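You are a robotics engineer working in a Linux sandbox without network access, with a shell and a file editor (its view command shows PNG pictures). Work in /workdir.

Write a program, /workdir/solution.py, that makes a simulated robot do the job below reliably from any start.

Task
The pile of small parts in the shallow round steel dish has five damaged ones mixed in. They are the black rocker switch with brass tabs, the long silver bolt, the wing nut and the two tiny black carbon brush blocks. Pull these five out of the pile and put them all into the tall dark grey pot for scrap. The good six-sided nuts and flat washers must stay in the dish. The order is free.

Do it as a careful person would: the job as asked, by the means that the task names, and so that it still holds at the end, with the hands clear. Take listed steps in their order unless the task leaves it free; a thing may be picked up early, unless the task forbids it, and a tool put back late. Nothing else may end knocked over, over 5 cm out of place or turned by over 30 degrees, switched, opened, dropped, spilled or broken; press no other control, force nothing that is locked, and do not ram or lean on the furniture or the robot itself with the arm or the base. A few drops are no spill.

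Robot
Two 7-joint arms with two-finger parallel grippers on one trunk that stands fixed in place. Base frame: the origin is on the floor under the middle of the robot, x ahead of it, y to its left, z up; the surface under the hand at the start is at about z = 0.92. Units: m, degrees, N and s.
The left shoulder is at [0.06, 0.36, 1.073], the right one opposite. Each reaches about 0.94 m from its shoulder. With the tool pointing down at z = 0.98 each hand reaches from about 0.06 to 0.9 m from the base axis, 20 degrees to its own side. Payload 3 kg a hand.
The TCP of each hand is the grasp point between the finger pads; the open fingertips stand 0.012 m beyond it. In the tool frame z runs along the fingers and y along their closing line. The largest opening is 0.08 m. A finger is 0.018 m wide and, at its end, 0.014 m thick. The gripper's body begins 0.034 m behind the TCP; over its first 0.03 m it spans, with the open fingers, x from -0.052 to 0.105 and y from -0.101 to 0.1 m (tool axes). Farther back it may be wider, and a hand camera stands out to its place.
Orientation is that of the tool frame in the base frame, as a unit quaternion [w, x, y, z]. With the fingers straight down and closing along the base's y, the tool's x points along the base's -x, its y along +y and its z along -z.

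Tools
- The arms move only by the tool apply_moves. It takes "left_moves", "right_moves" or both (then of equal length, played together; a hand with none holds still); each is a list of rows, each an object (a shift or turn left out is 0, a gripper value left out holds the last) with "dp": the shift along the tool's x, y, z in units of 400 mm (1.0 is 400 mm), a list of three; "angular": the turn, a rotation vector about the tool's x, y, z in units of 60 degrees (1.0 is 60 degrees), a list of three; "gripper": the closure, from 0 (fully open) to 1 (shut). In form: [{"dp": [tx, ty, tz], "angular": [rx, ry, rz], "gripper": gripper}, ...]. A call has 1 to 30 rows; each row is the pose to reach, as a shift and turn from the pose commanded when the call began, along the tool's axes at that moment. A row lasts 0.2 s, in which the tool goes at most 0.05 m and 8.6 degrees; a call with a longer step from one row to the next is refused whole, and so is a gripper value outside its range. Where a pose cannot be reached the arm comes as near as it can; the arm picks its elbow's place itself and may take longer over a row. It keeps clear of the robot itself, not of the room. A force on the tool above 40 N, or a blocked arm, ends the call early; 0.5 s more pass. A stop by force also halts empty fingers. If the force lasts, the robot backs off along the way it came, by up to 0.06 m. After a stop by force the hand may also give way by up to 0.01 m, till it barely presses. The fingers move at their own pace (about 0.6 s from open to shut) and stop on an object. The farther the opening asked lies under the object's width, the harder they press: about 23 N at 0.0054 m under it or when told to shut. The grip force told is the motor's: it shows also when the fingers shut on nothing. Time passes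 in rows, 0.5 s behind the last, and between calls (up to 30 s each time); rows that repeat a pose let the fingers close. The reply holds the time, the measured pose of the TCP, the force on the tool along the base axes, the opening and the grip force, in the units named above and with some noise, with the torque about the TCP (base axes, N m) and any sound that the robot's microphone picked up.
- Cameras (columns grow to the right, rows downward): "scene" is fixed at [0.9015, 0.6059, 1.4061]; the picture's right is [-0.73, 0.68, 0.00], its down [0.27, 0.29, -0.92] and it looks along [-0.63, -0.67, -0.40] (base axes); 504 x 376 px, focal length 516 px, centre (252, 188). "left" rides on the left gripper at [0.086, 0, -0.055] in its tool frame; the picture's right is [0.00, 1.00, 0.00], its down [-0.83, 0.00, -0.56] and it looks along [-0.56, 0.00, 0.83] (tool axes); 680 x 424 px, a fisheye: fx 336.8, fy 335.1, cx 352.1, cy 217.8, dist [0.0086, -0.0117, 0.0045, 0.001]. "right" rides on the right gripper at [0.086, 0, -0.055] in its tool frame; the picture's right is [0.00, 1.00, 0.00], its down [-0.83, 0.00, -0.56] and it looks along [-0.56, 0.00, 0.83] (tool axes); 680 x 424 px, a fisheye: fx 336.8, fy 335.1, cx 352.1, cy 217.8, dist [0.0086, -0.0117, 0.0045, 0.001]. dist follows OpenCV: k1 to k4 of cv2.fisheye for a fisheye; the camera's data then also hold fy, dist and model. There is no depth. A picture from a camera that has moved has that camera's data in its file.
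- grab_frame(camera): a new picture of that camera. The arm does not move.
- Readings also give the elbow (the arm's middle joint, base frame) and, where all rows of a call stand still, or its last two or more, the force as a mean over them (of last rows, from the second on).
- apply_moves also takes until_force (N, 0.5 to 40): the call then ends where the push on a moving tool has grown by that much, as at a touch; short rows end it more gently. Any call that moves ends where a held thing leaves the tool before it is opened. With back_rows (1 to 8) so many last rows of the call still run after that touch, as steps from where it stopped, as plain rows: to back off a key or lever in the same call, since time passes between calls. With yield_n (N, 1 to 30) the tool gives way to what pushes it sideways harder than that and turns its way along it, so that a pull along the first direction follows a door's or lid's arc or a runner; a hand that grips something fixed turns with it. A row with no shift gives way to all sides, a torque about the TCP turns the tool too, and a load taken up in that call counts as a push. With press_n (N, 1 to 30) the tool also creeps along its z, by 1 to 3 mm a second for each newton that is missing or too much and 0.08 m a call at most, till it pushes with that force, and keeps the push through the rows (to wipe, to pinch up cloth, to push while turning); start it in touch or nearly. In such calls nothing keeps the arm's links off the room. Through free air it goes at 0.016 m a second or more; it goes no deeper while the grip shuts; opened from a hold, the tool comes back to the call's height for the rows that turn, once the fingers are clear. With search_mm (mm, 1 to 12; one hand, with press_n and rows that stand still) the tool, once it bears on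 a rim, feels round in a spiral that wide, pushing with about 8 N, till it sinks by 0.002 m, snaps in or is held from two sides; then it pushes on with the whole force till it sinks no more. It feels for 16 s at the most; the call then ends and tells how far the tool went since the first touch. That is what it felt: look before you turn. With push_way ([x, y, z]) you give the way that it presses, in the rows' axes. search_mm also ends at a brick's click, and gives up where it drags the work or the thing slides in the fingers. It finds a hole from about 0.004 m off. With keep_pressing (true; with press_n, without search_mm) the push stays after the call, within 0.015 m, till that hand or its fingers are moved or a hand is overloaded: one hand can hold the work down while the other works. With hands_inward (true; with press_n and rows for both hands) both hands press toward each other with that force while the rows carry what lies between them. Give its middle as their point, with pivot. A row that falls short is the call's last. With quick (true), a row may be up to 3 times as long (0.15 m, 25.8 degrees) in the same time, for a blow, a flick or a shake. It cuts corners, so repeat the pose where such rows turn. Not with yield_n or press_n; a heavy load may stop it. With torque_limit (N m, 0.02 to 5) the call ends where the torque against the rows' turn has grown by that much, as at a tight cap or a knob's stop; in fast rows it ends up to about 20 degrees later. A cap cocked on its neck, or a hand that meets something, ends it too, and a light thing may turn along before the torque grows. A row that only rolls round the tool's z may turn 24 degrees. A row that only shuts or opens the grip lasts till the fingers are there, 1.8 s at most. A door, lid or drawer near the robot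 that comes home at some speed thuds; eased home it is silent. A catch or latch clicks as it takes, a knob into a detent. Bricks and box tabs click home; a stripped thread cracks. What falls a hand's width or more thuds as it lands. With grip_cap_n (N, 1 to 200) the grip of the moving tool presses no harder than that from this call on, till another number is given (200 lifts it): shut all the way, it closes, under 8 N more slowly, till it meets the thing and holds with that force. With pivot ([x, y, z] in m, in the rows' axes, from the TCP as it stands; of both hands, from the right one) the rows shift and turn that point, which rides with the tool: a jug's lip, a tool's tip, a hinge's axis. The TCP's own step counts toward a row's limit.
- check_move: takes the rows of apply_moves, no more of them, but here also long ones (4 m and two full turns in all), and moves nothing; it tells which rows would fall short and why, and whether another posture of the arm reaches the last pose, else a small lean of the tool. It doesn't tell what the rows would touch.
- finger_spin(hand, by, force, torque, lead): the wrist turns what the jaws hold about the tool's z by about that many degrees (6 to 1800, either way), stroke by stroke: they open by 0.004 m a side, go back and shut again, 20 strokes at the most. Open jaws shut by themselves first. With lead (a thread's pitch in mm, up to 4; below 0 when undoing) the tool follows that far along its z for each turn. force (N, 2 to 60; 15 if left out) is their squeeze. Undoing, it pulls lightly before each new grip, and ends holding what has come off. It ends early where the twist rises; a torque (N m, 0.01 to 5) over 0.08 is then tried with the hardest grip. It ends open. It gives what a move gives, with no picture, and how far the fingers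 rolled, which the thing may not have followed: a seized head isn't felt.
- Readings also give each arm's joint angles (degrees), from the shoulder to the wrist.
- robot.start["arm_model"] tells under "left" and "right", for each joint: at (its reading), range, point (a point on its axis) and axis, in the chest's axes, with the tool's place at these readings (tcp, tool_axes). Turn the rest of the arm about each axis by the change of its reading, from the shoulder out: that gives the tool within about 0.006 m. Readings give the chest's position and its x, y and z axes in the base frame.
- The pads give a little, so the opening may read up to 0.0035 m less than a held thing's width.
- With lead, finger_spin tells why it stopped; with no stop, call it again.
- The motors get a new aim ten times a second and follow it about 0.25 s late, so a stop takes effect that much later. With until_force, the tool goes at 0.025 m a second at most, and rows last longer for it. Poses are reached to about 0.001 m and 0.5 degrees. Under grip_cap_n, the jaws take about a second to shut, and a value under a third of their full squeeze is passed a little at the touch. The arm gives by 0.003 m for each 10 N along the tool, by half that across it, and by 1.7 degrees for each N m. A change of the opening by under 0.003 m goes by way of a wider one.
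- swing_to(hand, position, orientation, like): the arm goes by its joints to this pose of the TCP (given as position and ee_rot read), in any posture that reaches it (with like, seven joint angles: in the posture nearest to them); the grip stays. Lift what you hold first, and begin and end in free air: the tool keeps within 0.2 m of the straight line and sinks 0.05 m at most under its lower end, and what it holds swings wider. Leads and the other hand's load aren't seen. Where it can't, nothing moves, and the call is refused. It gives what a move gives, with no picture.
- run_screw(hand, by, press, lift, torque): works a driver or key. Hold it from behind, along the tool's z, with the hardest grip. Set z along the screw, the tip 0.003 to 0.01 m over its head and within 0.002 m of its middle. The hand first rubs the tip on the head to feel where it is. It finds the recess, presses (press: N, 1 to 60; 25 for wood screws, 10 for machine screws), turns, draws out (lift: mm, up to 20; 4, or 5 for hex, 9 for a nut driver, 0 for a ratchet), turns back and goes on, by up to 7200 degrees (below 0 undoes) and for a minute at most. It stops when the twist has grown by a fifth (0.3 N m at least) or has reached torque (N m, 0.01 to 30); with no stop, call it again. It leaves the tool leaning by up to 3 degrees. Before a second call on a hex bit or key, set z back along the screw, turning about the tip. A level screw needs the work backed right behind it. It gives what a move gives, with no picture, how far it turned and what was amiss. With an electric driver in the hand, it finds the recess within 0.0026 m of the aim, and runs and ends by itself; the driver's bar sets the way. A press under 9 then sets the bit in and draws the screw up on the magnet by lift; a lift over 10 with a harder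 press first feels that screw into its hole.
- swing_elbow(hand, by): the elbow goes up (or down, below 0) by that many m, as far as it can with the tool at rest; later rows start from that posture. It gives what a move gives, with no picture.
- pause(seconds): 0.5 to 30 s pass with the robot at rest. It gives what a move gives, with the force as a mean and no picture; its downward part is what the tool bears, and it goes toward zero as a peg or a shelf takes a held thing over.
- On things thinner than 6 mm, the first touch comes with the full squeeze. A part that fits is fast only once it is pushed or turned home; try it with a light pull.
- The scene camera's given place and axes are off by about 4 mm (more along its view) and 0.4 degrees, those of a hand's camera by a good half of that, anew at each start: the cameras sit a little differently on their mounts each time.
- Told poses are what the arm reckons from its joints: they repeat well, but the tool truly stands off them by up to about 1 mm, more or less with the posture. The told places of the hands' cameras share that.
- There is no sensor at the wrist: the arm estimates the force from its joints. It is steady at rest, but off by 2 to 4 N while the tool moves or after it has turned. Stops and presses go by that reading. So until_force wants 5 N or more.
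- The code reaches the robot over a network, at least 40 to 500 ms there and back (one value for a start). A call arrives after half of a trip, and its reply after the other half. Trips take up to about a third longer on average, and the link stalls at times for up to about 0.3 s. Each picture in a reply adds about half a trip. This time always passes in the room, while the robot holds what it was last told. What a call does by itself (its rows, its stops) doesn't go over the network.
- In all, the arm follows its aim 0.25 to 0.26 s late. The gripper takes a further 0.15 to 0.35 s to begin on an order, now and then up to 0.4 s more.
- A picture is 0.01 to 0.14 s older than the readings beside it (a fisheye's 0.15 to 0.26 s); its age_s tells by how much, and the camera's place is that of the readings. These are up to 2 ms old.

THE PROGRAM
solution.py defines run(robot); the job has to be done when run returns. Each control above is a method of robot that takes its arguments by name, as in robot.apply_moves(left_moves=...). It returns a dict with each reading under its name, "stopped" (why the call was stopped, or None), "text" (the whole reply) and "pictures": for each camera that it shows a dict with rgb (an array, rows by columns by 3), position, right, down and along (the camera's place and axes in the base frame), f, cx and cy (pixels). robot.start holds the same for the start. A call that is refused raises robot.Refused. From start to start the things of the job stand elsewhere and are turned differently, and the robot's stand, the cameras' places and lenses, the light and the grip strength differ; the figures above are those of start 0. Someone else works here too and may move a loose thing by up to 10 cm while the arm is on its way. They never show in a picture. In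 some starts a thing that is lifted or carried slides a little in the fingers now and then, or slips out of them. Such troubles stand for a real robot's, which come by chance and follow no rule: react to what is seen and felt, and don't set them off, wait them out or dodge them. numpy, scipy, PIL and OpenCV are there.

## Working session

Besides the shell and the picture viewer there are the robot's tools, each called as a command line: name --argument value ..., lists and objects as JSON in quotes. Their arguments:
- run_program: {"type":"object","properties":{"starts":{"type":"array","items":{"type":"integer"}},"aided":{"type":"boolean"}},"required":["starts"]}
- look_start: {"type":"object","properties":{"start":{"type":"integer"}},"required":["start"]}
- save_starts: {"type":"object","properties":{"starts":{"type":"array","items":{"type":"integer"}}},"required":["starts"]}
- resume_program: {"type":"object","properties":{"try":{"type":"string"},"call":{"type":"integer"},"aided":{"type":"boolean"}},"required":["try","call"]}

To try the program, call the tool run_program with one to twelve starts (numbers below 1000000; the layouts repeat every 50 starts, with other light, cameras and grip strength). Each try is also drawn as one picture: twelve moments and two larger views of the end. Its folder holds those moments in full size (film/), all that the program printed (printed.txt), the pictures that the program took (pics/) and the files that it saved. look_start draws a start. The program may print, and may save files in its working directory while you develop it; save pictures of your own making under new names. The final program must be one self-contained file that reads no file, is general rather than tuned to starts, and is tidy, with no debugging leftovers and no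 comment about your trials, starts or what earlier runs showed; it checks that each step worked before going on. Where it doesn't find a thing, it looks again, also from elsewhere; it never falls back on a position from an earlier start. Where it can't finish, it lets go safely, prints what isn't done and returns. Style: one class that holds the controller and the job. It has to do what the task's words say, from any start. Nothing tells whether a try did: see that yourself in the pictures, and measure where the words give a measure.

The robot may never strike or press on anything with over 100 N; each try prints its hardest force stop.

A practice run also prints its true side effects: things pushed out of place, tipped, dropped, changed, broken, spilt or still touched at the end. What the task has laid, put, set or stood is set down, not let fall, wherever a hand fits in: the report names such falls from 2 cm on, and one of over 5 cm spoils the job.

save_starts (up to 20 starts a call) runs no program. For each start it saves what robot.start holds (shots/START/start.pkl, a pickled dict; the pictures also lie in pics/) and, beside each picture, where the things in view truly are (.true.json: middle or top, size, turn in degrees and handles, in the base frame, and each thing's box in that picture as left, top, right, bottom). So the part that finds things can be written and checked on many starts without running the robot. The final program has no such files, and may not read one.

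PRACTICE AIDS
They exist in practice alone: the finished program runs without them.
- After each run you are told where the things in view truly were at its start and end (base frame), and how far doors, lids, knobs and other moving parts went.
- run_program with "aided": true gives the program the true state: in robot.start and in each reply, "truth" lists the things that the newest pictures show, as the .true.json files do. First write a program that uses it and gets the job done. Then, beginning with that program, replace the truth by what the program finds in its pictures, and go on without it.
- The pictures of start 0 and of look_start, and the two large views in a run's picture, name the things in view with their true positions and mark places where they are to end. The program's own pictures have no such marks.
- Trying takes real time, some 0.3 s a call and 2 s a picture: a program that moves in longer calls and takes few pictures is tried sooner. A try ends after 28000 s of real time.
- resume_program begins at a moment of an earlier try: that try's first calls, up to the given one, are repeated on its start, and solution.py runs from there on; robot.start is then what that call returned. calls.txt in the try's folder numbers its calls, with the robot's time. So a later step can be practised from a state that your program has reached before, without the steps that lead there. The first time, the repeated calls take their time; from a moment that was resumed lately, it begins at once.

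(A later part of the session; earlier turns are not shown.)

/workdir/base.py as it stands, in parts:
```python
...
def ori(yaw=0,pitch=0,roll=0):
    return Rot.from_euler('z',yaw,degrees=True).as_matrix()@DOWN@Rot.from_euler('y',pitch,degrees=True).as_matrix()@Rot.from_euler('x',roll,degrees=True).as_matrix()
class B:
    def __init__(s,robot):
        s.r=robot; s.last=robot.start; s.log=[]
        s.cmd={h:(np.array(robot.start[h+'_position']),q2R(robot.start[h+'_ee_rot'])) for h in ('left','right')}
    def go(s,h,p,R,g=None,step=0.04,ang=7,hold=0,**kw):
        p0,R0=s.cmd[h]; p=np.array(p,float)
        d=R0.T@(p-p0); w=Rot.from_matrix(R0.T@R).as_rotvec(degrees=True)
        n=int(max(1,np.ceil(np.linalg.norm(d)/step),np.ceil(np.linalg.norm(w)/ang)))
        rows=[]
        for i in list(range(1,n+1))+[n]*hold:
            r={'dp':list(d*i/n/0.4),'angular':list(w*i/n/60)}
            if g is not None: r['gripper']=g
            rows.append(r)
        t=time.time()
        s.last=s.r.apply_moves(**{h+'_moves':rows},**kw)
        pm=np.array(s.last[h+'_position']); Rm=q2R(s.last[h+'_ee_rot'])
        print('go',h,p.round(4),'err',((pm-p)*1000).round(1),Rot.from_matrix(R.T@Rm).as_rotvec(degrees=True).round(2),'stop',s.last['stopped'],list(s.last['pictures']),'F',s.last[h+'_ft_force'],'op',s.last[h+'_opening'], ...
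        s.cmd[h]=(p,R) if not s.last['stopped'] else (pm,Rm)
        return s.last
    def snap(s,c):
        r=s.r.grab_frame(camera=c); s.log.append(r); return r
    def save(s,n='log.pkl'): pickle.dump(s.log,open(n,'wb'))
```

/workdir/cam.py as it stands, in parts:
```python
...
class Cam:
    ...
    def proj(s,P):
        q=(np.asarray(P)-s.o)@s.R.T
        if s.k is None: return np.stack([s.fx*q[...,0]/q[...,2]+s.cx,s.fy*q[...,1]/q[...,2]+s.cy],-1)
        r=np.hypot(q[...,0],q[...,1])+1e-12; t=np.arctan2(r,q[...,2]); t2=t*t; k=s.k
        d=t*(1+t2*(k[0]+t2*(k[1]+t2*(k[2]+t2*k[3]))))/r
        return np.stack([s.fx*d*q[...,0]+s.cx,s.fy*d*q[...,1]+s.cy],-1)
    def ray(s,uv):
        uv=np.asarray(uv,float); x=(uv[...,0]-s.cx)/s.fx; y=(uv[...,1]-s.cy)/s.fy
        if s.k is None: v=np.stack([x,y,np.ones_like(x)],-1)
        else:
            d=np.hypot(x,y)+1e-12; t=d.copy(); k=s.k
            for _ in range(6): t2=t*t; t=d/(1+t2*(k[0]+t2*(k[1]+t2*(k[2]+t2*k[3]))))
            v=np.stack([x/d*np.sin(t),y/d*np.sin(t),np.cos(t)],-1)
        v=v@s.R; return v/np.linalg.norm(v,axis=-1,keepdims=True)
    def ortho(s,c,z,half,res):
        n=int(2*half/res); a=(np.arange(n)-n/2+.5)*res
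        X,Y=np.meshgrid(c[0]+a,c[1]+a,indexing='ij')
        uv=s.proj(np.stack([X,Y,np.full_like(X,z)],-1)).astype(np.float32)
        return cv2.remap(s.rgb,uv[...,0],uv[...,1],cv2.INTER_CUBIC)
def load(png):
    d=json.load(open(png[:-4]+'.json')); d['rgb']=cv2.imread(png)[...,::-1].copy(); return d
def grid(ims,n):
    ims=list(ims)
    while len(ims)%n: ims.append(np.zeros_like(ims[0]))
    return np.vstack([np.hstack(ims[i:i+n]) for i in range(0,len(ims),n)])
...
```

View /workdir/v/a.png

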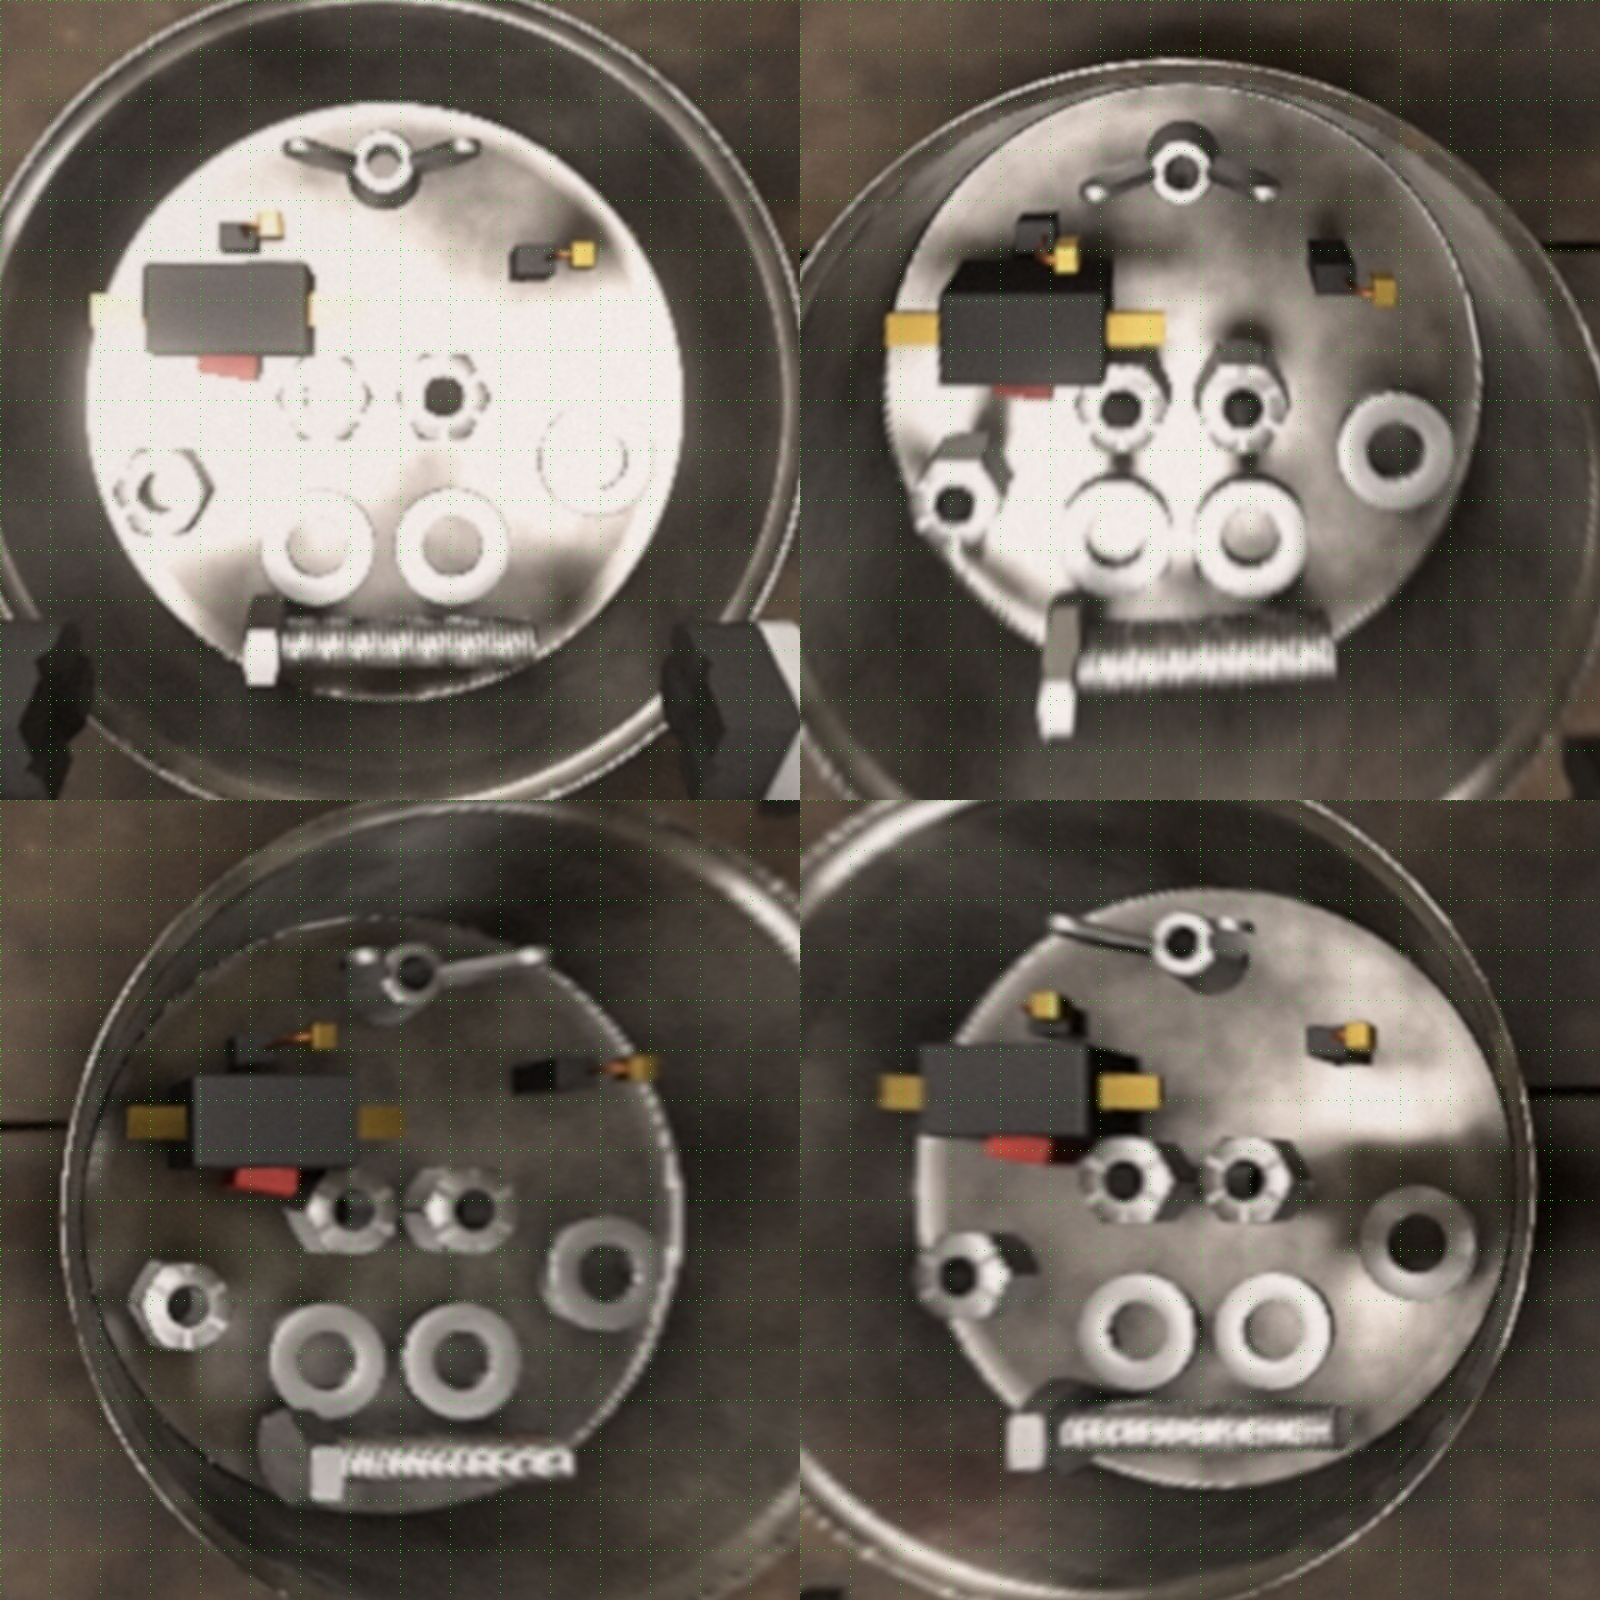

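```bash
cd /workdir; cat base.py > solution.py; cat >> solution.py <<'E'
def run(robot):
    b=B(robot)
    def view(h,c,yaw,pitch,dist,g=None):
        R=ori(yaw,pitch)
        al=R@np.array([-0.563,0,0.826]); cam=np.array(c)-al*dist
        p=cam-R@np.array([0.086,0,-0.055])
        b.go(h,p,R,hold=1,g=g)
        b.snap(h)
    # fingers seen by the other hand
    b.go('left',[0.5,0.05,1.2],ori(90),g=0.75,hold=2)
    b.go('right',[0.5,-0.25,1.3],ori(90))
    view('right',[0.5,0.05,1.22],90,-50,0.25,g=0)
    b.go('left',[0.5,0.05,1.2],ori(0),g=0.75,hold=2)
    view('right',[0.5,0.05,1.22],90,-50,0.27,g=0)
    b.go('left',[0.45,0.3,1.3],ori(0),g=0)
    b.go('right',[0.45,-0.25,1.2],ori(90,-30))
    view('right',[0.52,-0.05,0.94],90,-38,0.25)
    view('right',[0.52,-0.05,0.94],90,-20,0.19)
    view('right',[0.52,-0.05,0.94],130,-15,0.19)
    view('right',[0.52,-0.05,0.94],180,-15,0.19)
    view('right',[0.51,-0.07,0.94],180,0,0.15)
    b.go('right',[0.45,-0.2,1.2],ori(90))
    b.go('right',[0.35,-0.42,1.3],ori())
    b.go('left',[0.45,0.1,1.2],ori(0),g=0)
    view('left',[0.576,0.261,0.97],0,-40,0.28)
    b.go('left',[0.5,0.261,1.2],ori(0,10),g=0)
    view('left',[0.576,0.261,0.97],0,34,0.24)
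    b.save()
E
```

```text
(no output)
```

run_program --starts '[0]' --aided true

```text
start 0: the program ran to its end; ended at 44 s after 27 calls; force stops 0; side effects: none; picture: runs/006_start0/film.png
truly, at the start (base frame, m): spare switch middle [0.502, -0.08, 0.941], turned 90.0 degrees; steel quench pot middle [0.576, 0.261, 0.968], turned 11.0 degrees; bolt middle [0.569, -0.048, 0.943], turned 88.0 degrees; worn carbon brush middle [0.486, -0.076, 0.941], turned 91.0 degrees; used carbon brush middle [0.492, -0.017, 0.942], turned 90.0 degrees; wing nut middle [0.472, -0.05, 0.944], turned 90.0 degrees; nut middle [0.538, -0.095, 0.938], turned 90.0 degrees; nut middle [0.519, -0.062, 0.938], turned 90.0 degrees; washer middle [0.55, -0.064, 0.935], turned 90.0 degrees; steel parts dish middle [0.52, -0.05, 0.941], turned 90.0 degrees; nut middle [0.519, -0.038, 0.938], turned 90.0 degrees; washer middle [0.55, -0.036, 0.935], turned 90.0 degrees; washer middle [0.532, -0.006, 0.935], turned 90.0 degrees; dusting brush middle [0.66, -0.41, 0.928], turned 98.0 degrees; top right small parts cabinet drawer middle [0.4, -0.644, 1.089], slid to 0.0 (shut 0.0, open 0.125); steel flat bar middle [0.59, -0.51, 0.924], turned 90.0 degrees
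truly, at the end (base frame, m): spare switch middle [0.502, -0.08, 0.941], turned 90.0 degrees; steel quench pot middle [0.576, 0.261, 0.968], turned 11.0 degrees; bolt middle [0.569, -0.048, 0.943], turned 88.0 degrees; worn carbon brush middle [0.486, -0.076, 0.941], turned 91.0 degrees; used carbon brush middle [0.492, -0.017, 0.942], turned 90.0 degrees; wing nut middle [0.472, -0.05, 0.944], turned 90.0 degrees; grinder plug middle [0.81, 0.259, 0.933], turned 110.0 degrees; pin spanner middle [0.731, 0.093, 0.924], turned 96.0 degrees; combination pliers handle middle [0.797, 0.366, 0.929], turned to 0.0 degrees (shut 0.0, open 32.0); combination pliers middle [0.782, 0.394, 0.929], turned -2.0 degrees; washer middle [0.532, -0.006, 0.935], turned 90.0 degrees; insulating tape middle [0.8, 0.47, 0.929], turned 90.0 degrees; washer middle [0.55, -0.036, 0.935], turned 90.0 degrees; diagonal pliers middle [0.926, 0.254, 0.929], turned 81.0 degrees; nut middle [0.519, -0.038, 0.938], turned 90.0 degrees; steel parts dish middle [0.52, -0.05, 0.941], turned 90.0 degrees
truly, parts that move: top right small parts cabinet drawer slides from 0 (shut) to 125 (open) mm: 0 at the start, 0 to 0 on the way, 0 at the end; brush box flap turns from 0 (shut) to 130 (open) degrees: -0 at the start, -0 to -0 on the way, -0 at the end; spare switch rocker turns from -10 (shut) to 10 (open) degrees: -10 at the start, -10 to -10 on the way, -10 at the end; middle right small parts cabinet drawer slides from 0 (shut) to 125 (open) mm: 0 at the start, 0 to 0 on the way, 0 at the end; top middle small parts cabinet drawer slides from 0 (shut) to 125 (open) mm: 0 at the start, 0 to 0 on the way, 0 at the end; bottom right small parts cabinet drawer slides from 0 (shut) to 125 (open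) mm: 0 at the start, 0 to 0 on the way, 0 at the end; middle middle small parts cabinet drawer slides from 0 (shut) to 125 (open) mm: 0 at the start, 0 to 0 on the way, 0 at the end; combination pliers handle turns from 0 (shut) to 32 (open) degrees: 0 at the start, 0 to 0 on the way, 0 at the end
go left [0.5  0.05 1.2 ] err [0.3 0.1 0.1] [ 0.08  0.08 -0.16] stop None [] F [1.6, 0.8, 1.4] op 0.0205 0.0 t 4.9
go right [ 0.5  -0.25  1.3 ] err [ 0.1  0.1 -0.4] [-0.08 -0.24 -0.16] stop None [] F [2.0, -0.9, 2.1] op 0.08 0.2 t 8.1
go right [ 0.5    -0.1012  1.2754] err [ 0.  -0.3 -0.3] [-0.15 -0.01  0.07] stop None [] F [2.7, -5.5, 0.9] op 0.08 0.2 t 10.5
go left [0.5  0.05 1.2 ] err [ 0.1 -0.5 -0.2] [0.11 0.   0.23] stop None [] F [0.9, -0.7, 1.2] op 0.0205 0.1 t 14.2
go right [ 0.5    -0.1211  1.2774] err [-0.5 -0.4  0.1] [-0.04  0.02  0.11] stop None [] F [1.5, -4.1, 0.4] op 0.08 0.0 t 15.2
go left [0.45 0.3  1.3 ] err [ 0.4 -0.4  0.2] [ 0.11  0.   -0.23] stop None [] F [-0.9, -1.4, 0.8] op 0.08 0.1 t 17.3
go right [ 0.45 -0.25  1.2 ] err [-0.1  0.1 -0.5] [ 0.2  -0.51  0.11] stop None [] F [4.3, -3.9, 2.8] op 0.08 0.0 t 18.6
go right [ 0.52   -0.1864  1.0257] err [-0.3 -0.4 -0.1] [ 0.1  -0.05  0.05] stop None [] F [2.0, -3.7, 2.8] op 0.08 0.1 t 20.4
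go right [ 0.52   -0.1046  1.0286] err [ 0.2 -0.  -0.2] [-0.24 -0.12  0.04] stop None [] F [2.2, -2.2, 1.2] op 0.08 0.0 t 22.0
go right [ 0.55   -0.0857  1.033 ] err [ 0.4  0.2 -0. ] [ 0.15  0.1  -0.04] stop None [] F [1.7, -2.5, 3.6] op 0.08 0.1 t 24.1
go right [ 0.5666 -0.05    1.033 ] err [ 0.5 -0.3 -0. ] [ 0.21  0.07 -0.14] stop None [] F [2.2, -1.7, 2.9] op 0.08 0.2 t 26.6
go right [ 0.5085 -0.07    1.0089] err [-0.8  0.1  0.3] [ 0.11 -0.11 -0.11] stop None [] F [2.7, -2.2, 3.2] op 0.08 0.1 t 28.1
go right [ 0.45 -0.2   1.2 ] err [-0.7 -0.4 -0.1] [ 0.16 -0.    0.16] stop None [] F [1.6, -1.6, 2.9] op 0.08 0.1 t 31.6
go right [ 0.35 -0.42  1.3 ] err [ 0.4 -1.1 -0.7] [ 0.   -0.11 -0.11] stop None [] F [0.5, 1.8, -0.3] op 0.08 0.1 t 35.5
go left [0.45 0.1  1.2 ] err [ 0.2 -0.2 -0.1] [-0.23  0.11 -0.34] stop None [] F [0.6, -1.1, 2.1] op 0.08 0.2 t 37.3
go left [0.4078 0.261  1.059 ] err [ 0.3 -0.3 -0.1] [-0.07  0.12  0.15] stop None [] F [0.6, 0.0, 1.7] op 0.08 0.0 t 39.3
go left [0.5   0.261 1.2  ] err [ 0.1 -0.5  1. ] [-0.21 -0.02 -0.25] stop None [] F [-1.5, -0.6, 0.5] op 0.08 0.1 t 41.6
go left [0.6154 0.261  1.1162] err [ 0.  -0.3 -0.4] [ 0.18  0.08 -0.19] stop None [] F [-0.1, -2.0, 1.4] op 0.08 0.1 t 43.5
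```

```bash
cd /workdir; cat >> cam.py <<'E'
def plane(c,o,u,v,hu,hv,res,gridmm=10):
    a=(np.arange(int(2*hu/res))+.5)*res-hu; b=(np.arange(int(2*hv/res))+.5)*res-hv
    P=np.array(o)+a[None,:,None]*np.array(u)+b[:,None,None]*np.array(v)
    uv=c.proj(P).astype(np.float32); im=cv2.remap(c.rgb,uv[...,0],uv[...,1],cv2.INTER_CUBIC)
    if gridmm:
        st=int(round(gridmm/1000/res))
        im[::st,::6]=(0,255,0); im[::6,::st]=(0,255,0)
    return im
E
python3 -c "
from cam import *
L=pickle.load(open('runs/006_start0/log.pkl','rb'))
C=[Cam(list(r['pictures'].values())[0]) for r in L]
save('v/a.png',grid([c.rgb for c in C],3))
a=plane(C[0],[0.5,0.041,1.23],[1,0,0],[0,0,-1],0.06,0.05,0.0002)
b=plane(C[1],[0.5,0.03,1.23],[1,0,0],[0,0,-1],0.06,0.05,0.0002)
c=plane(C[2],[0.52,-0.05,0.94],[1,0,0],[0,0,-1],0.12,0.04,0.0002)
save('v/b.png',np.vstack([np.hstack([a,b]),c]))
"
```

```text
(no output)
```

View /workdir/v/a.png

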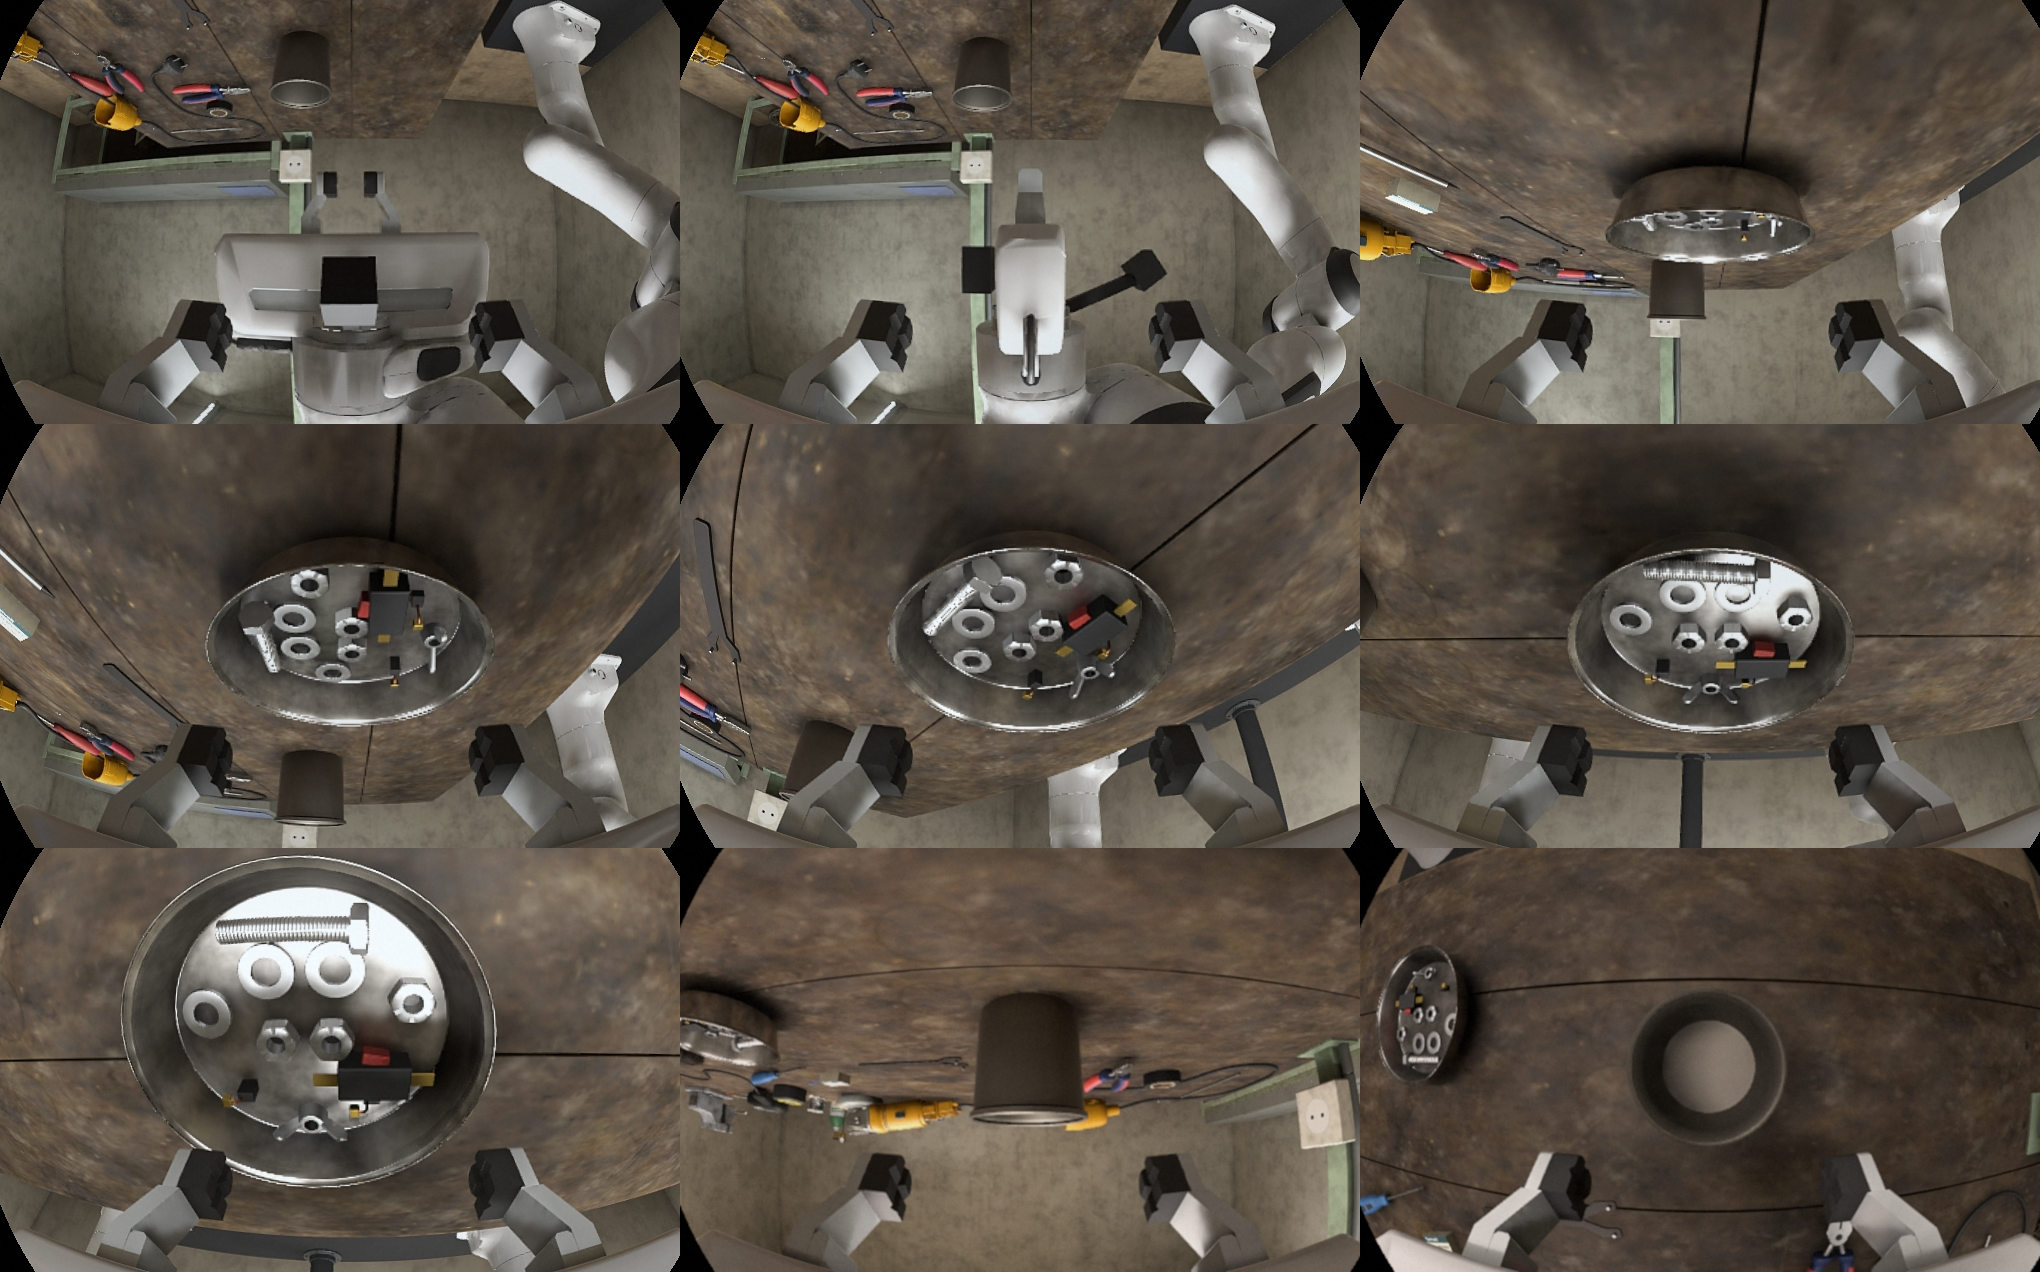

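View /workdir/v/b.png

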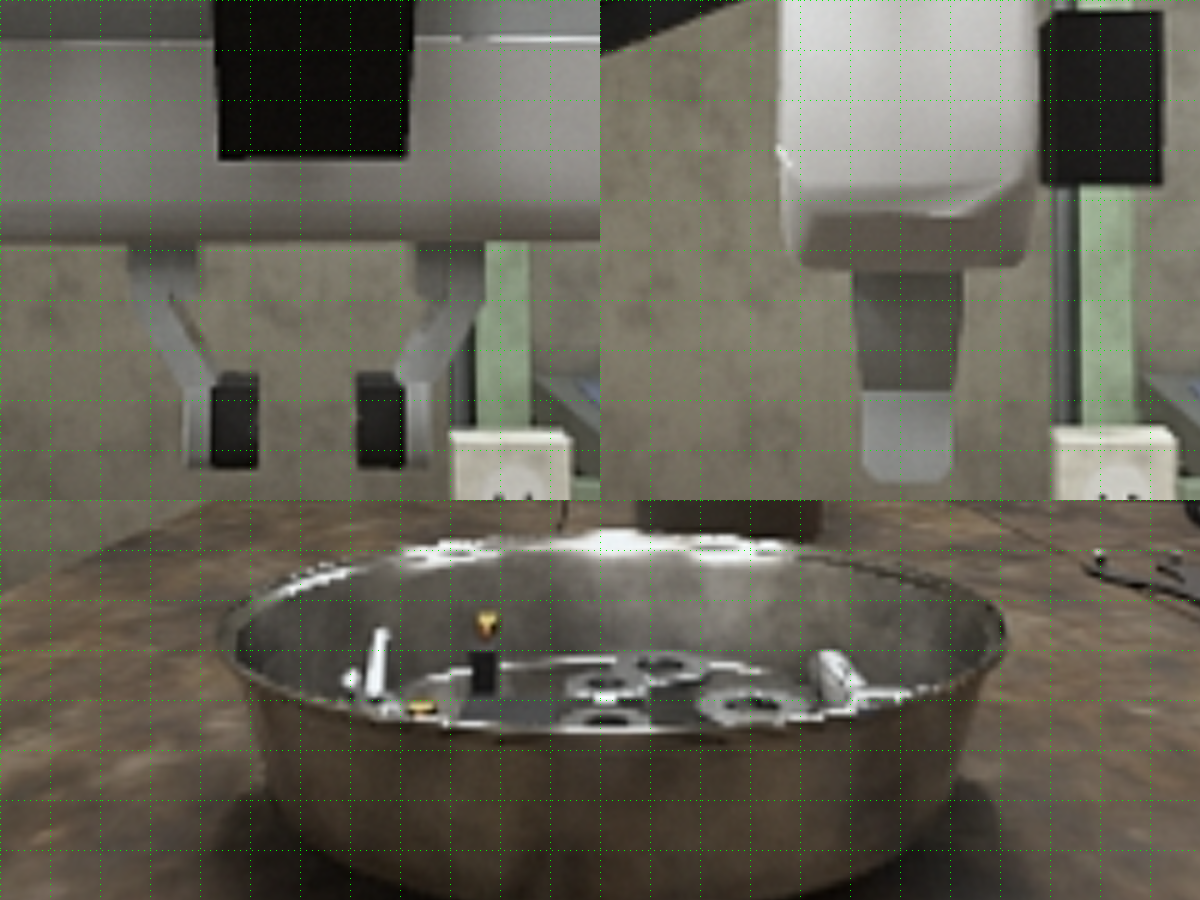

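```bash
cd /workdir; cat > cal.py <<'E'
from cam import *
from scipy.spatial.transform import Rotation as Rot
from scipy.optimize import least_squares
import copy, itertools
def corrected(c,m,off=(0,0,0)):
    d=copy.copy(c); d.o=c.o+c.R.T@m[:3]+off; d.R=Rot.from_rotvec(m[3:6]).as_matrix()@c.R; return d
def hit(c,uv,z):
    v=c.ray(uv); return c.o+v*((z-c.o[2])/v[...,2])[...,None]
def matches(C,cen,z=0.92,half=0.2,res=0.001,P=20,S=10):
    O=[]
    n=int(2*half/res); a=(np.arange(n)-n/2+.5)*res
    X,Y=np.meshgrid(cen[0]+a,cen[1]+a,indexing='ij'); G=np.stack([X,Y,np.full_like(X,z)],-1)
    for c in C:
        uv=c.proj(G).astype(np.float32)
        g=np.log(cv2.cvtColor(c.rgb,cv2.COLOR_RGB2GRAY).astype(np.float32)+10)
        o=cv2.remap(g,uv[...,0],uv[...,1],cv2.INTER_LINEAR)
        o=cv2.GaussianBlur(o,(0,0),1)-cv2.GaussianBlur(o,(0,0),5)
        ok=(uv[...,0]>20)&(uv[...,0]<660)&(uv[...,1]>5)&(uv[...,1]<295)&(np.hypot(X-cen[0],Y-cen[1])>0.085)
        v=G-c.o; ok&=(-v[...,2]/np.linalg.norm(v,axis=-1)>0.5)
        ok=cv2.erode(ok.astype(np.uint8),np.ones((2*P+1,2*P+1)))>0
        O.append((o,ok))
    M=[]
    for i,j in itertools.combinations(range(len(C)),2):
        for r in range(P+S,n-P-S,25):
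            for q in range(P+S,n-P-S,25):
                if not(O[i][1][r,q] and O[j][1][r,q]): continue
                s=cv2.matchTemplate(O[j][0][r-P-S:r+P+S+1,q-P-S:q+P+S+1],O[i][0][r-P:r+P+1,q-P:q+P+1],cv2.TM_CCOEFF_NORMED)
                y,x=np.unravel_index(s.argmax(),s.shape)
                if s[y,x]<0.6 or not(0<y<2*S and 0<x<2*S): continue
                cy=2*s[y,x]-s[y-1,x]-s[y+1,x]; cx=2*s[y,x]-s[y,x-1]-s[y,x+1]
                if min(cx,cy)<0.02: continue
                dy=(s[y+1,x]-s[y-1,x])/2/cy; dx=(s[y,x+1]-s[y,x-1])/2/cx
                pi=G[r,q]; pj=pi+np.array([y-S+dy,x-S+dx,0])*res
                M.append((i,j,*C[i].proj(pi),*C[j].proj(pj)))
    return np.array(M)
def calib(C,M,sv=0.0004,sz=0.001):
    I=M[:,0].astype(int); J=M[:,1].astype(int)
    Rs=np.array([c.R for c in C]); os_=np.array([c.o for c in C])
    vi=np.array([C[i].R@C[i].ray(m[2:4]) for i,m in zip(I,M)]); vj=np.array([C[j].R@C[j].ray(m[4:6]) for j,m in zip(J,M)])
    def res(p):
        dR=Rot.from_rotvec(p[3:6]).as_matrix(); off=p[7:].reshape(-1,3)
        def h(v,K):
            w=np.einsum('ni,nij->nj',v@dR,Rs[K]); o=os_[K]+np.einsum('i,nij->nj',p[:3],Rs[K])+off[K]
            return (o+w*((0.92+p[6]-o[:,2])/w[:,2])[:,None])[:,:2]
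        e=(h(vi,I)-h(vj,J)).ravel()/0.0004
        e=np.sign(e)*np.sqrt(2*np.log1p(e*e/2))
        return np.r_[e,p[:3]/0.003,p[3:6]/0.005,p[6]/sz,p[7:]/sv]
    r=least_squares(res,np.zeros(7+3*len(C)),x_scale=1e-3)
    cov=np.linalg.inv(r.jac.T@r.jac)
    return r.x,np.sqrt(np.diag(cov)),np.median(np.abs(r.fun[:2*len(M)]))*0.4
if __name__=='__main__':
    np.set_printoptions(suppress=True,precision=2,linewidth=160)
    for f,sel in (('runs/005_start0/log.pkl',[0,2,3,4,5,6,7,8,9,10,11,12]),('runs/005_start0/log.pkl',[0,7,9,11]),('runs/005_start0/log.pkl',[2,7,9,11]),('runs/006_start0/log.pkl',[2,3,4,5,6])):
        L=pickle.load(open(f,'rb'))
        C=[Cam(list(L[i]['pictures'].values())[0]) for i in sel]
        M=matches(C,[0.52,-0.05]); p,s,e=calib(C,M)
        print(len(M),'t',p[:3]*1e3,s[:3]*1e3,'rot',np.degrees(p[3:6]),np.degrees(s[3:6]),'z',p[6]*1e3,s[6]*1e3,'res',e); print((p[7:].reshape(-1,3)*1e3).T)
        if len(sel)>4: pickle.dump([corrected(c,p,p[7+3*i:10+3*i]) for i,c in enumerate(C)],open(f'cal{f[5:8]}.pkl','wb'))
E
time python3 cal.py
```

```text
1043 t [ 2.99 -1.66 -1.51] [0.18 0.26 0.6 ] rot [ 0.24  0.07 -0.3 ] [0.02 0.03 0.03] z -1.1593488499654327 0.3961352581985459 res 0.1733877589668746
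[[ 0.55 -0.58  0.35  0.06 -0.15 -0.21 -0.32 -0.34  0.16 -0.12 -0.13  0.71]
 [ 0.42 -0.76 -0.05  0.24  0.5   0.02 -0.2   0.14  0.39 -0.25 -0.5   0.06]
 [-0.89  0.85  0.03  0.04 -0.3   0.09  0.37  0.31 -0.34  0.17  0.27 -0.4 ]]
91 t [ 2.69 -0.94 -4.09] [0.57 0.61 1.23] rot [ 0.19 -0.07  0.02] [0.06 0.14 0.2 ] z -0.31882833050355713 0.9524971229317643 res 0.14808732482906137
[[ 0.07 -0.17  0.12 -0.02]
 [ 0.01  0.02  0.19 -0.22]
 [-0.09  0.28 -0.35  0.22]]
86 t [ 2.73 -1.66  1.5 ] [0.41 0.43 2.06] rot [ 0.22  0.01 -0.17] [0.06 0.09 0.12] z -1.0383301991098954 0.6953147465471221 res 0.13826952682024884
[[-0.3  -0.1   0.47 -0.07]
 [-0.59  0.02  0.66 -0.09]
 [ 0.22  0.29 -0.55  0.21]]
38 t [ 0.72  2.01 -0.52] [0.72 0.82 1.67] rot [ 0.04 -0.09  0.01] [0.09 0.18 0.13] z 0.029359187775757953 0.8207925633382179 res 0.19492810103244346
[[ 0.17 -0.03 -0.21  0.09 -0.01]
 [-0.06 -0.04  0.25 -0.17  0.01]
 [-0.16 -0.29  0.03  0.22  0.2 ]]
real	0m3.537s
user	0m3.314s
sys	0m0.466s
```

```bash
cd /workdir; cat > m1.py <<'E'
from cam import *
from scipy.optimize import minimize
C=pickle.load(open('cal005.pkl','rb'))
a=np.linspace(0,2*np.pi,360,endpoint=False)
G=[cv2.GaussianBlur(np.log(cv2.cvtColor(c.rgb,cv2.COLOR_RGB2GRAY).astype(np.float32)+15),(0,0),0.7) for c in C]
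Gx=[cv2.Sobel(g,cv2.CV_32F,1,0)/8 for g in G]; Gy=[cv2.Sobel(g,cv2.CV_32F,0,1)/8 for g in G]
def sc(x,y,z,r):
    P=np.stack([x+r*np.cos(a),y+r*np.sin(a),z+0*a],-1); s=0
    for c,gx,gy in zip(C,Gx,Gy):
        uv=c.proj(P).astype(np.float32); t=np.roll(uv,1,0)-np.roll(uv,-1,0); t/=np.linalg.norm(t,axis=1,keepdims=True)
        f=lambda g:cv2.remap(g,uv[None,:,0],uv[None,:,1],cv2.INTER_LINEAR)[0]
        s+=np.tanh(np.abs(f(gx)*t[:,1]-f(gy)*t[:,0])/0.15).mean()
    return s/len(C)
zs=np.arange(0.966,0.918,-0.0005); rs=np.arange(0.054,0.082,0.0005)
S=np.array([[sc(0.52,-0.05,z,r) for r in rs] for z in zs])
im=cv2.resize((S/S.max()*255).astype(np.uint8),None,fx=10,fy=10,interpolation=cv2.INTER_NEAREST)
save('v/b.png',im)
for z0,r0 in ((0.961,0.075),(0.934,0.061),(0.930,0.061),(0.96,0.072)):
    r=minimize(lambda p:-sc(*p),[0.52,-0.05,z0,r0],method='Nelder-Mead',options=dict(xatol=1e-5,initial_simplex=np.array([0.52,-0.05,z0,r0])+np.vstack([np.zeros(4),np.eye(4)*0.001]))); print(r.x.round(4),r.fun)
ims=[]
for z in (0.934,0.9365,0.940,0.942,0.944,0.948):
    O=np.array([c.ortho([0.52,-0.05],z,0.065,0.0002) for c in C[1:11]]).astype(np.float32)
    im=np.median(O,0).astype(np.uint8)
    im[25::50,::8]=(0,255,0); im[::8,25::50]=(0,255,0); ims.append(im)
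save('v/a.png',grid(ims,3))
E
python3 m1.py
```

```text
[ 0.52   -0.0505  0.961   0.0748] -0.6654036641120911
[ 0.5199 -0.0505  0.9322  0.0629] -0.7746363282203674
[ 0.5199 -0.0505  0.9322  0.0629] -0.7746177315711975
[ 0.5184 -0.0493  0.9599  0.0732] -0.5271129012107849
```

View /workdir/v/a.png

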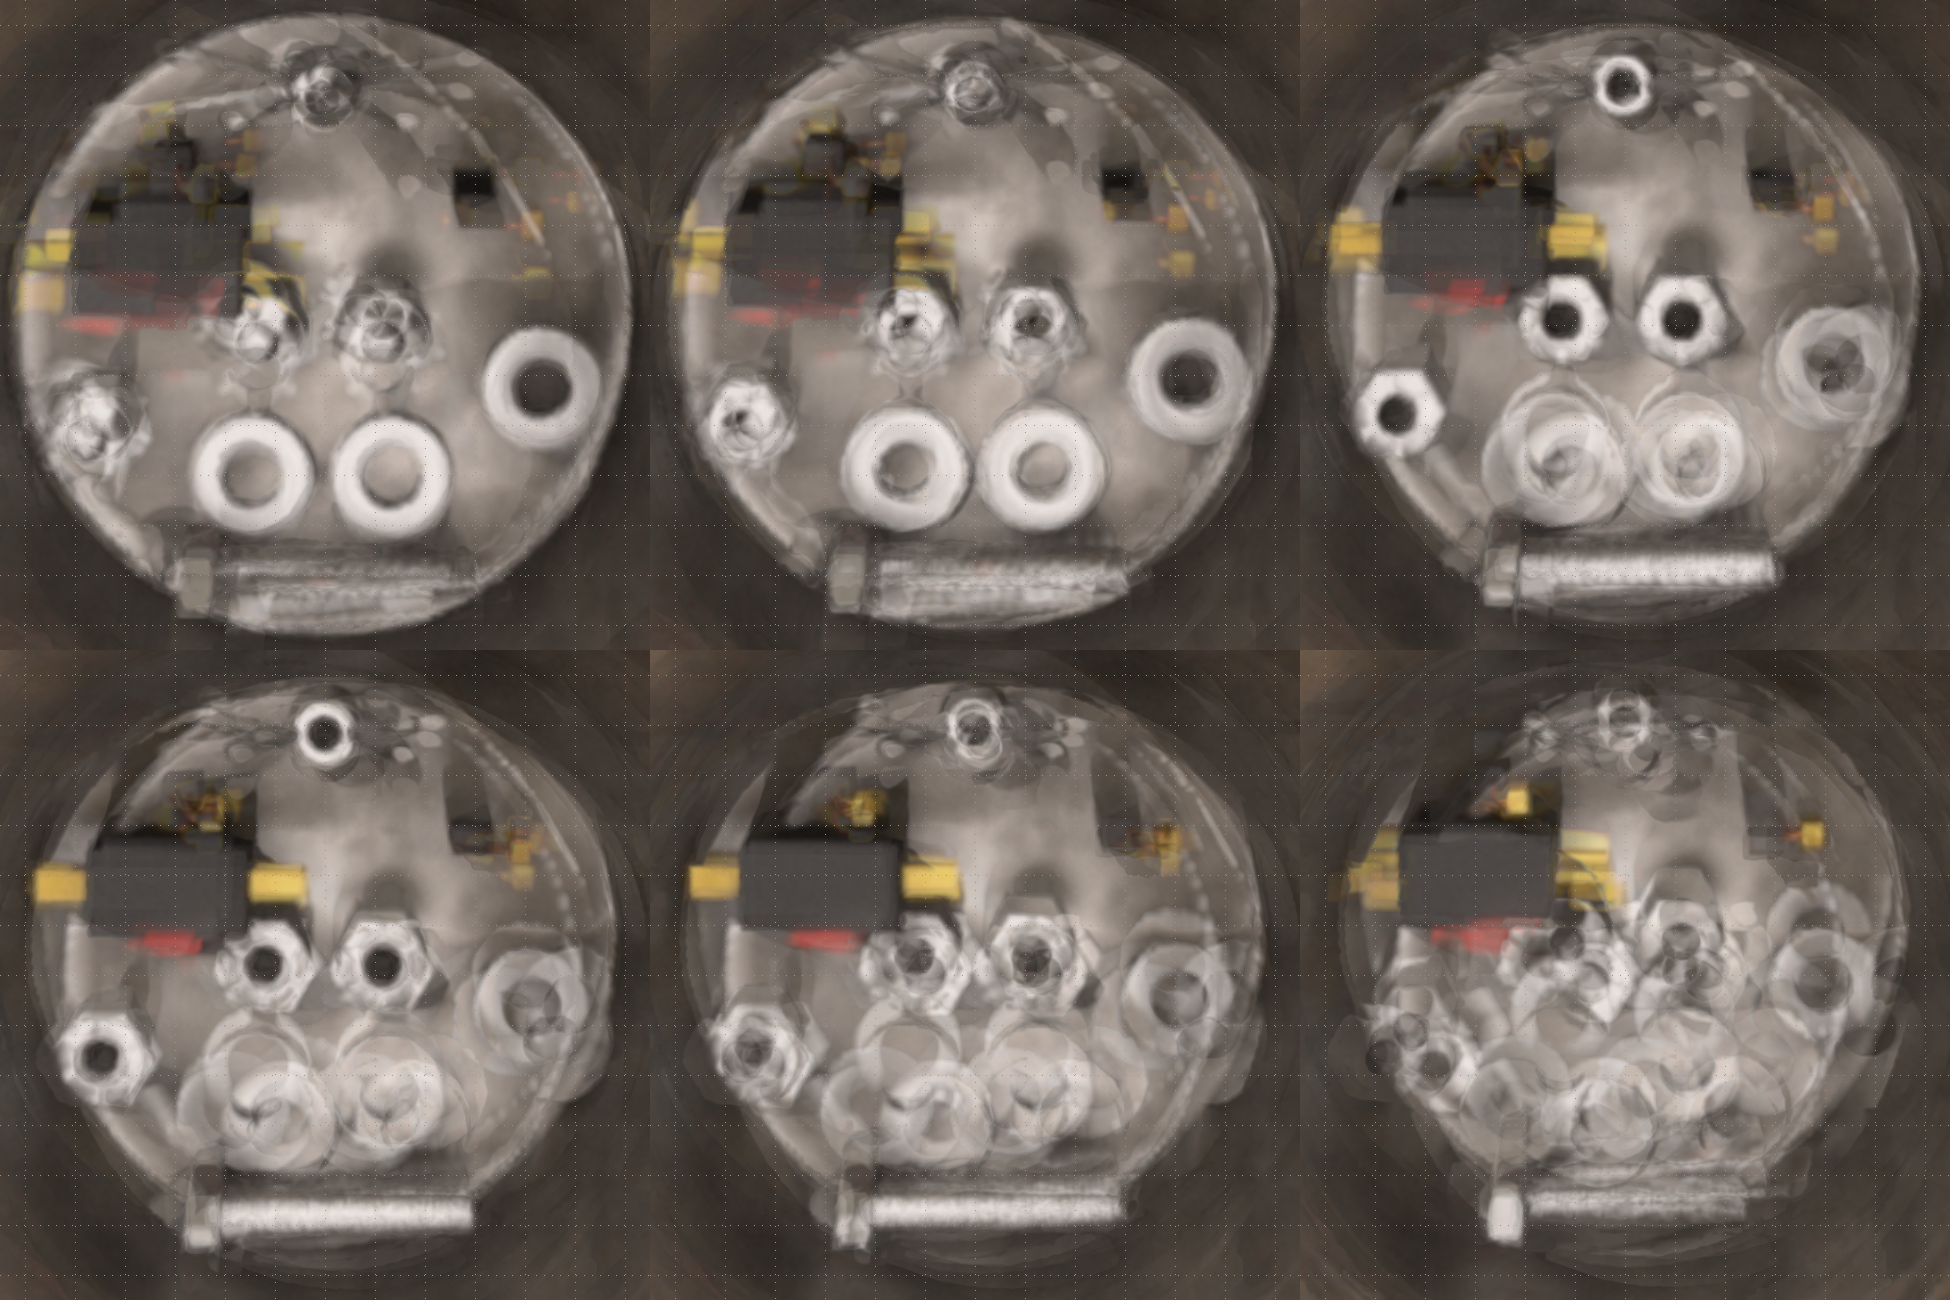

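```bash
cd /workdir; cat >> base.py <<'E'
    def tru(s,cam='scene',names=('dish',),ref=(0.52,-0.05,0.934)):
        r=s.r.grab_frame(camera=cam)
        print('   ',' | '.join('%s %s %s %s'%(t['name'][:10],np.round((np.array(t['centre'])-ref)*1000).astype(int).tolist(),t.get('yaw',t.get('now')),t.get('tilt','')) for t in sorted(r['truth'],key=lambda t:t['name']) if any(n in t['name'] for n in names)))
        return r
E
python3 - <<'E'
import re
s=open('/workdir/base.py').read()
s=s.replace("""        print('go',h,p.round(4),'err',((pm-p)*1000).round(1),Rot.from_matrix(R.T@Rm).as_rotvec(degrees=True).round(2),'stop',s.last['stopped'],list(s.last['pictures']),'F',s.last[h+'_ft_force'],'op',s.last[h+'_opening'],s.last[h+'_grip_force'],'t',s.last['clock'])""",
"""        if s.last['stopped'] or s.loud: print('go',((pm-s.ref)*1000).round(1),'err',((pm-p)*1000).round(1),s.last['stopped'],'F',s.last[h+'_ft_force'],'op',s.last[h+'_opening'],s.last[h+'_grip_force'],[l for l in s.last['text'].split('\\n') if 'sound' in l])""")
s=s.replace("s.log=[]","s.log=[]; s.loud=False; s.ref=np.array([0.52,-0.05,0.946])")
open('/workdir/base.py','w').write(s)
E
cat base.py > solution.py; cat >> solution.py <<'E'
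def run(robot):
    b=B(robot)
    b.go('right',[0.35,-0.42,1.3],ori())
    P=lambda x,y,h:b.ref+np.array([x,y,h])/1000
    b.go('left',P(-100,60,60),ori(),g=1)
    b.go('left',P(-100,60,-6),ori()); b.loud=True
    b.go('left',P(-100,60,-22),ori(),step=0.001,until_force=5)
    print(b.last['text'].split('right_position')[0][:300], b.last['text'].split('chest axes')[1])
    r=robot.pause(seconds=0.5); print(r['left_position'],r['left_ft_force'])
    b.go('left',P(-100,60,60),ori())
    b.go('left',P(-10,36,60),ori())
    b.go('left',P(-10,36,8),ori())
    b.go('left',P(-10,36,-6),ori(),step=0.001,until_force=5)
    r=robot.pause(seconds=0.5); print(r['left_position'],r['left_ft_force'])
    y=0
    for h in (4,9,14,20):
        b.go('left',P(-10,36+y,h),ori())
        b.go('left',P(0,36+y,h),ori())
        b.go('left',P(0,60+y,h),ori(),step=0.003,hold=2)
        r=b.tru(names=('dish','bolt','wing'))
        y=[t for t in r['truth'] if 'bolt' in t['name']][0]['centre'][1]*1000+48
        print('h',h,'dish at',y)
E
```

```text
(no output)
```

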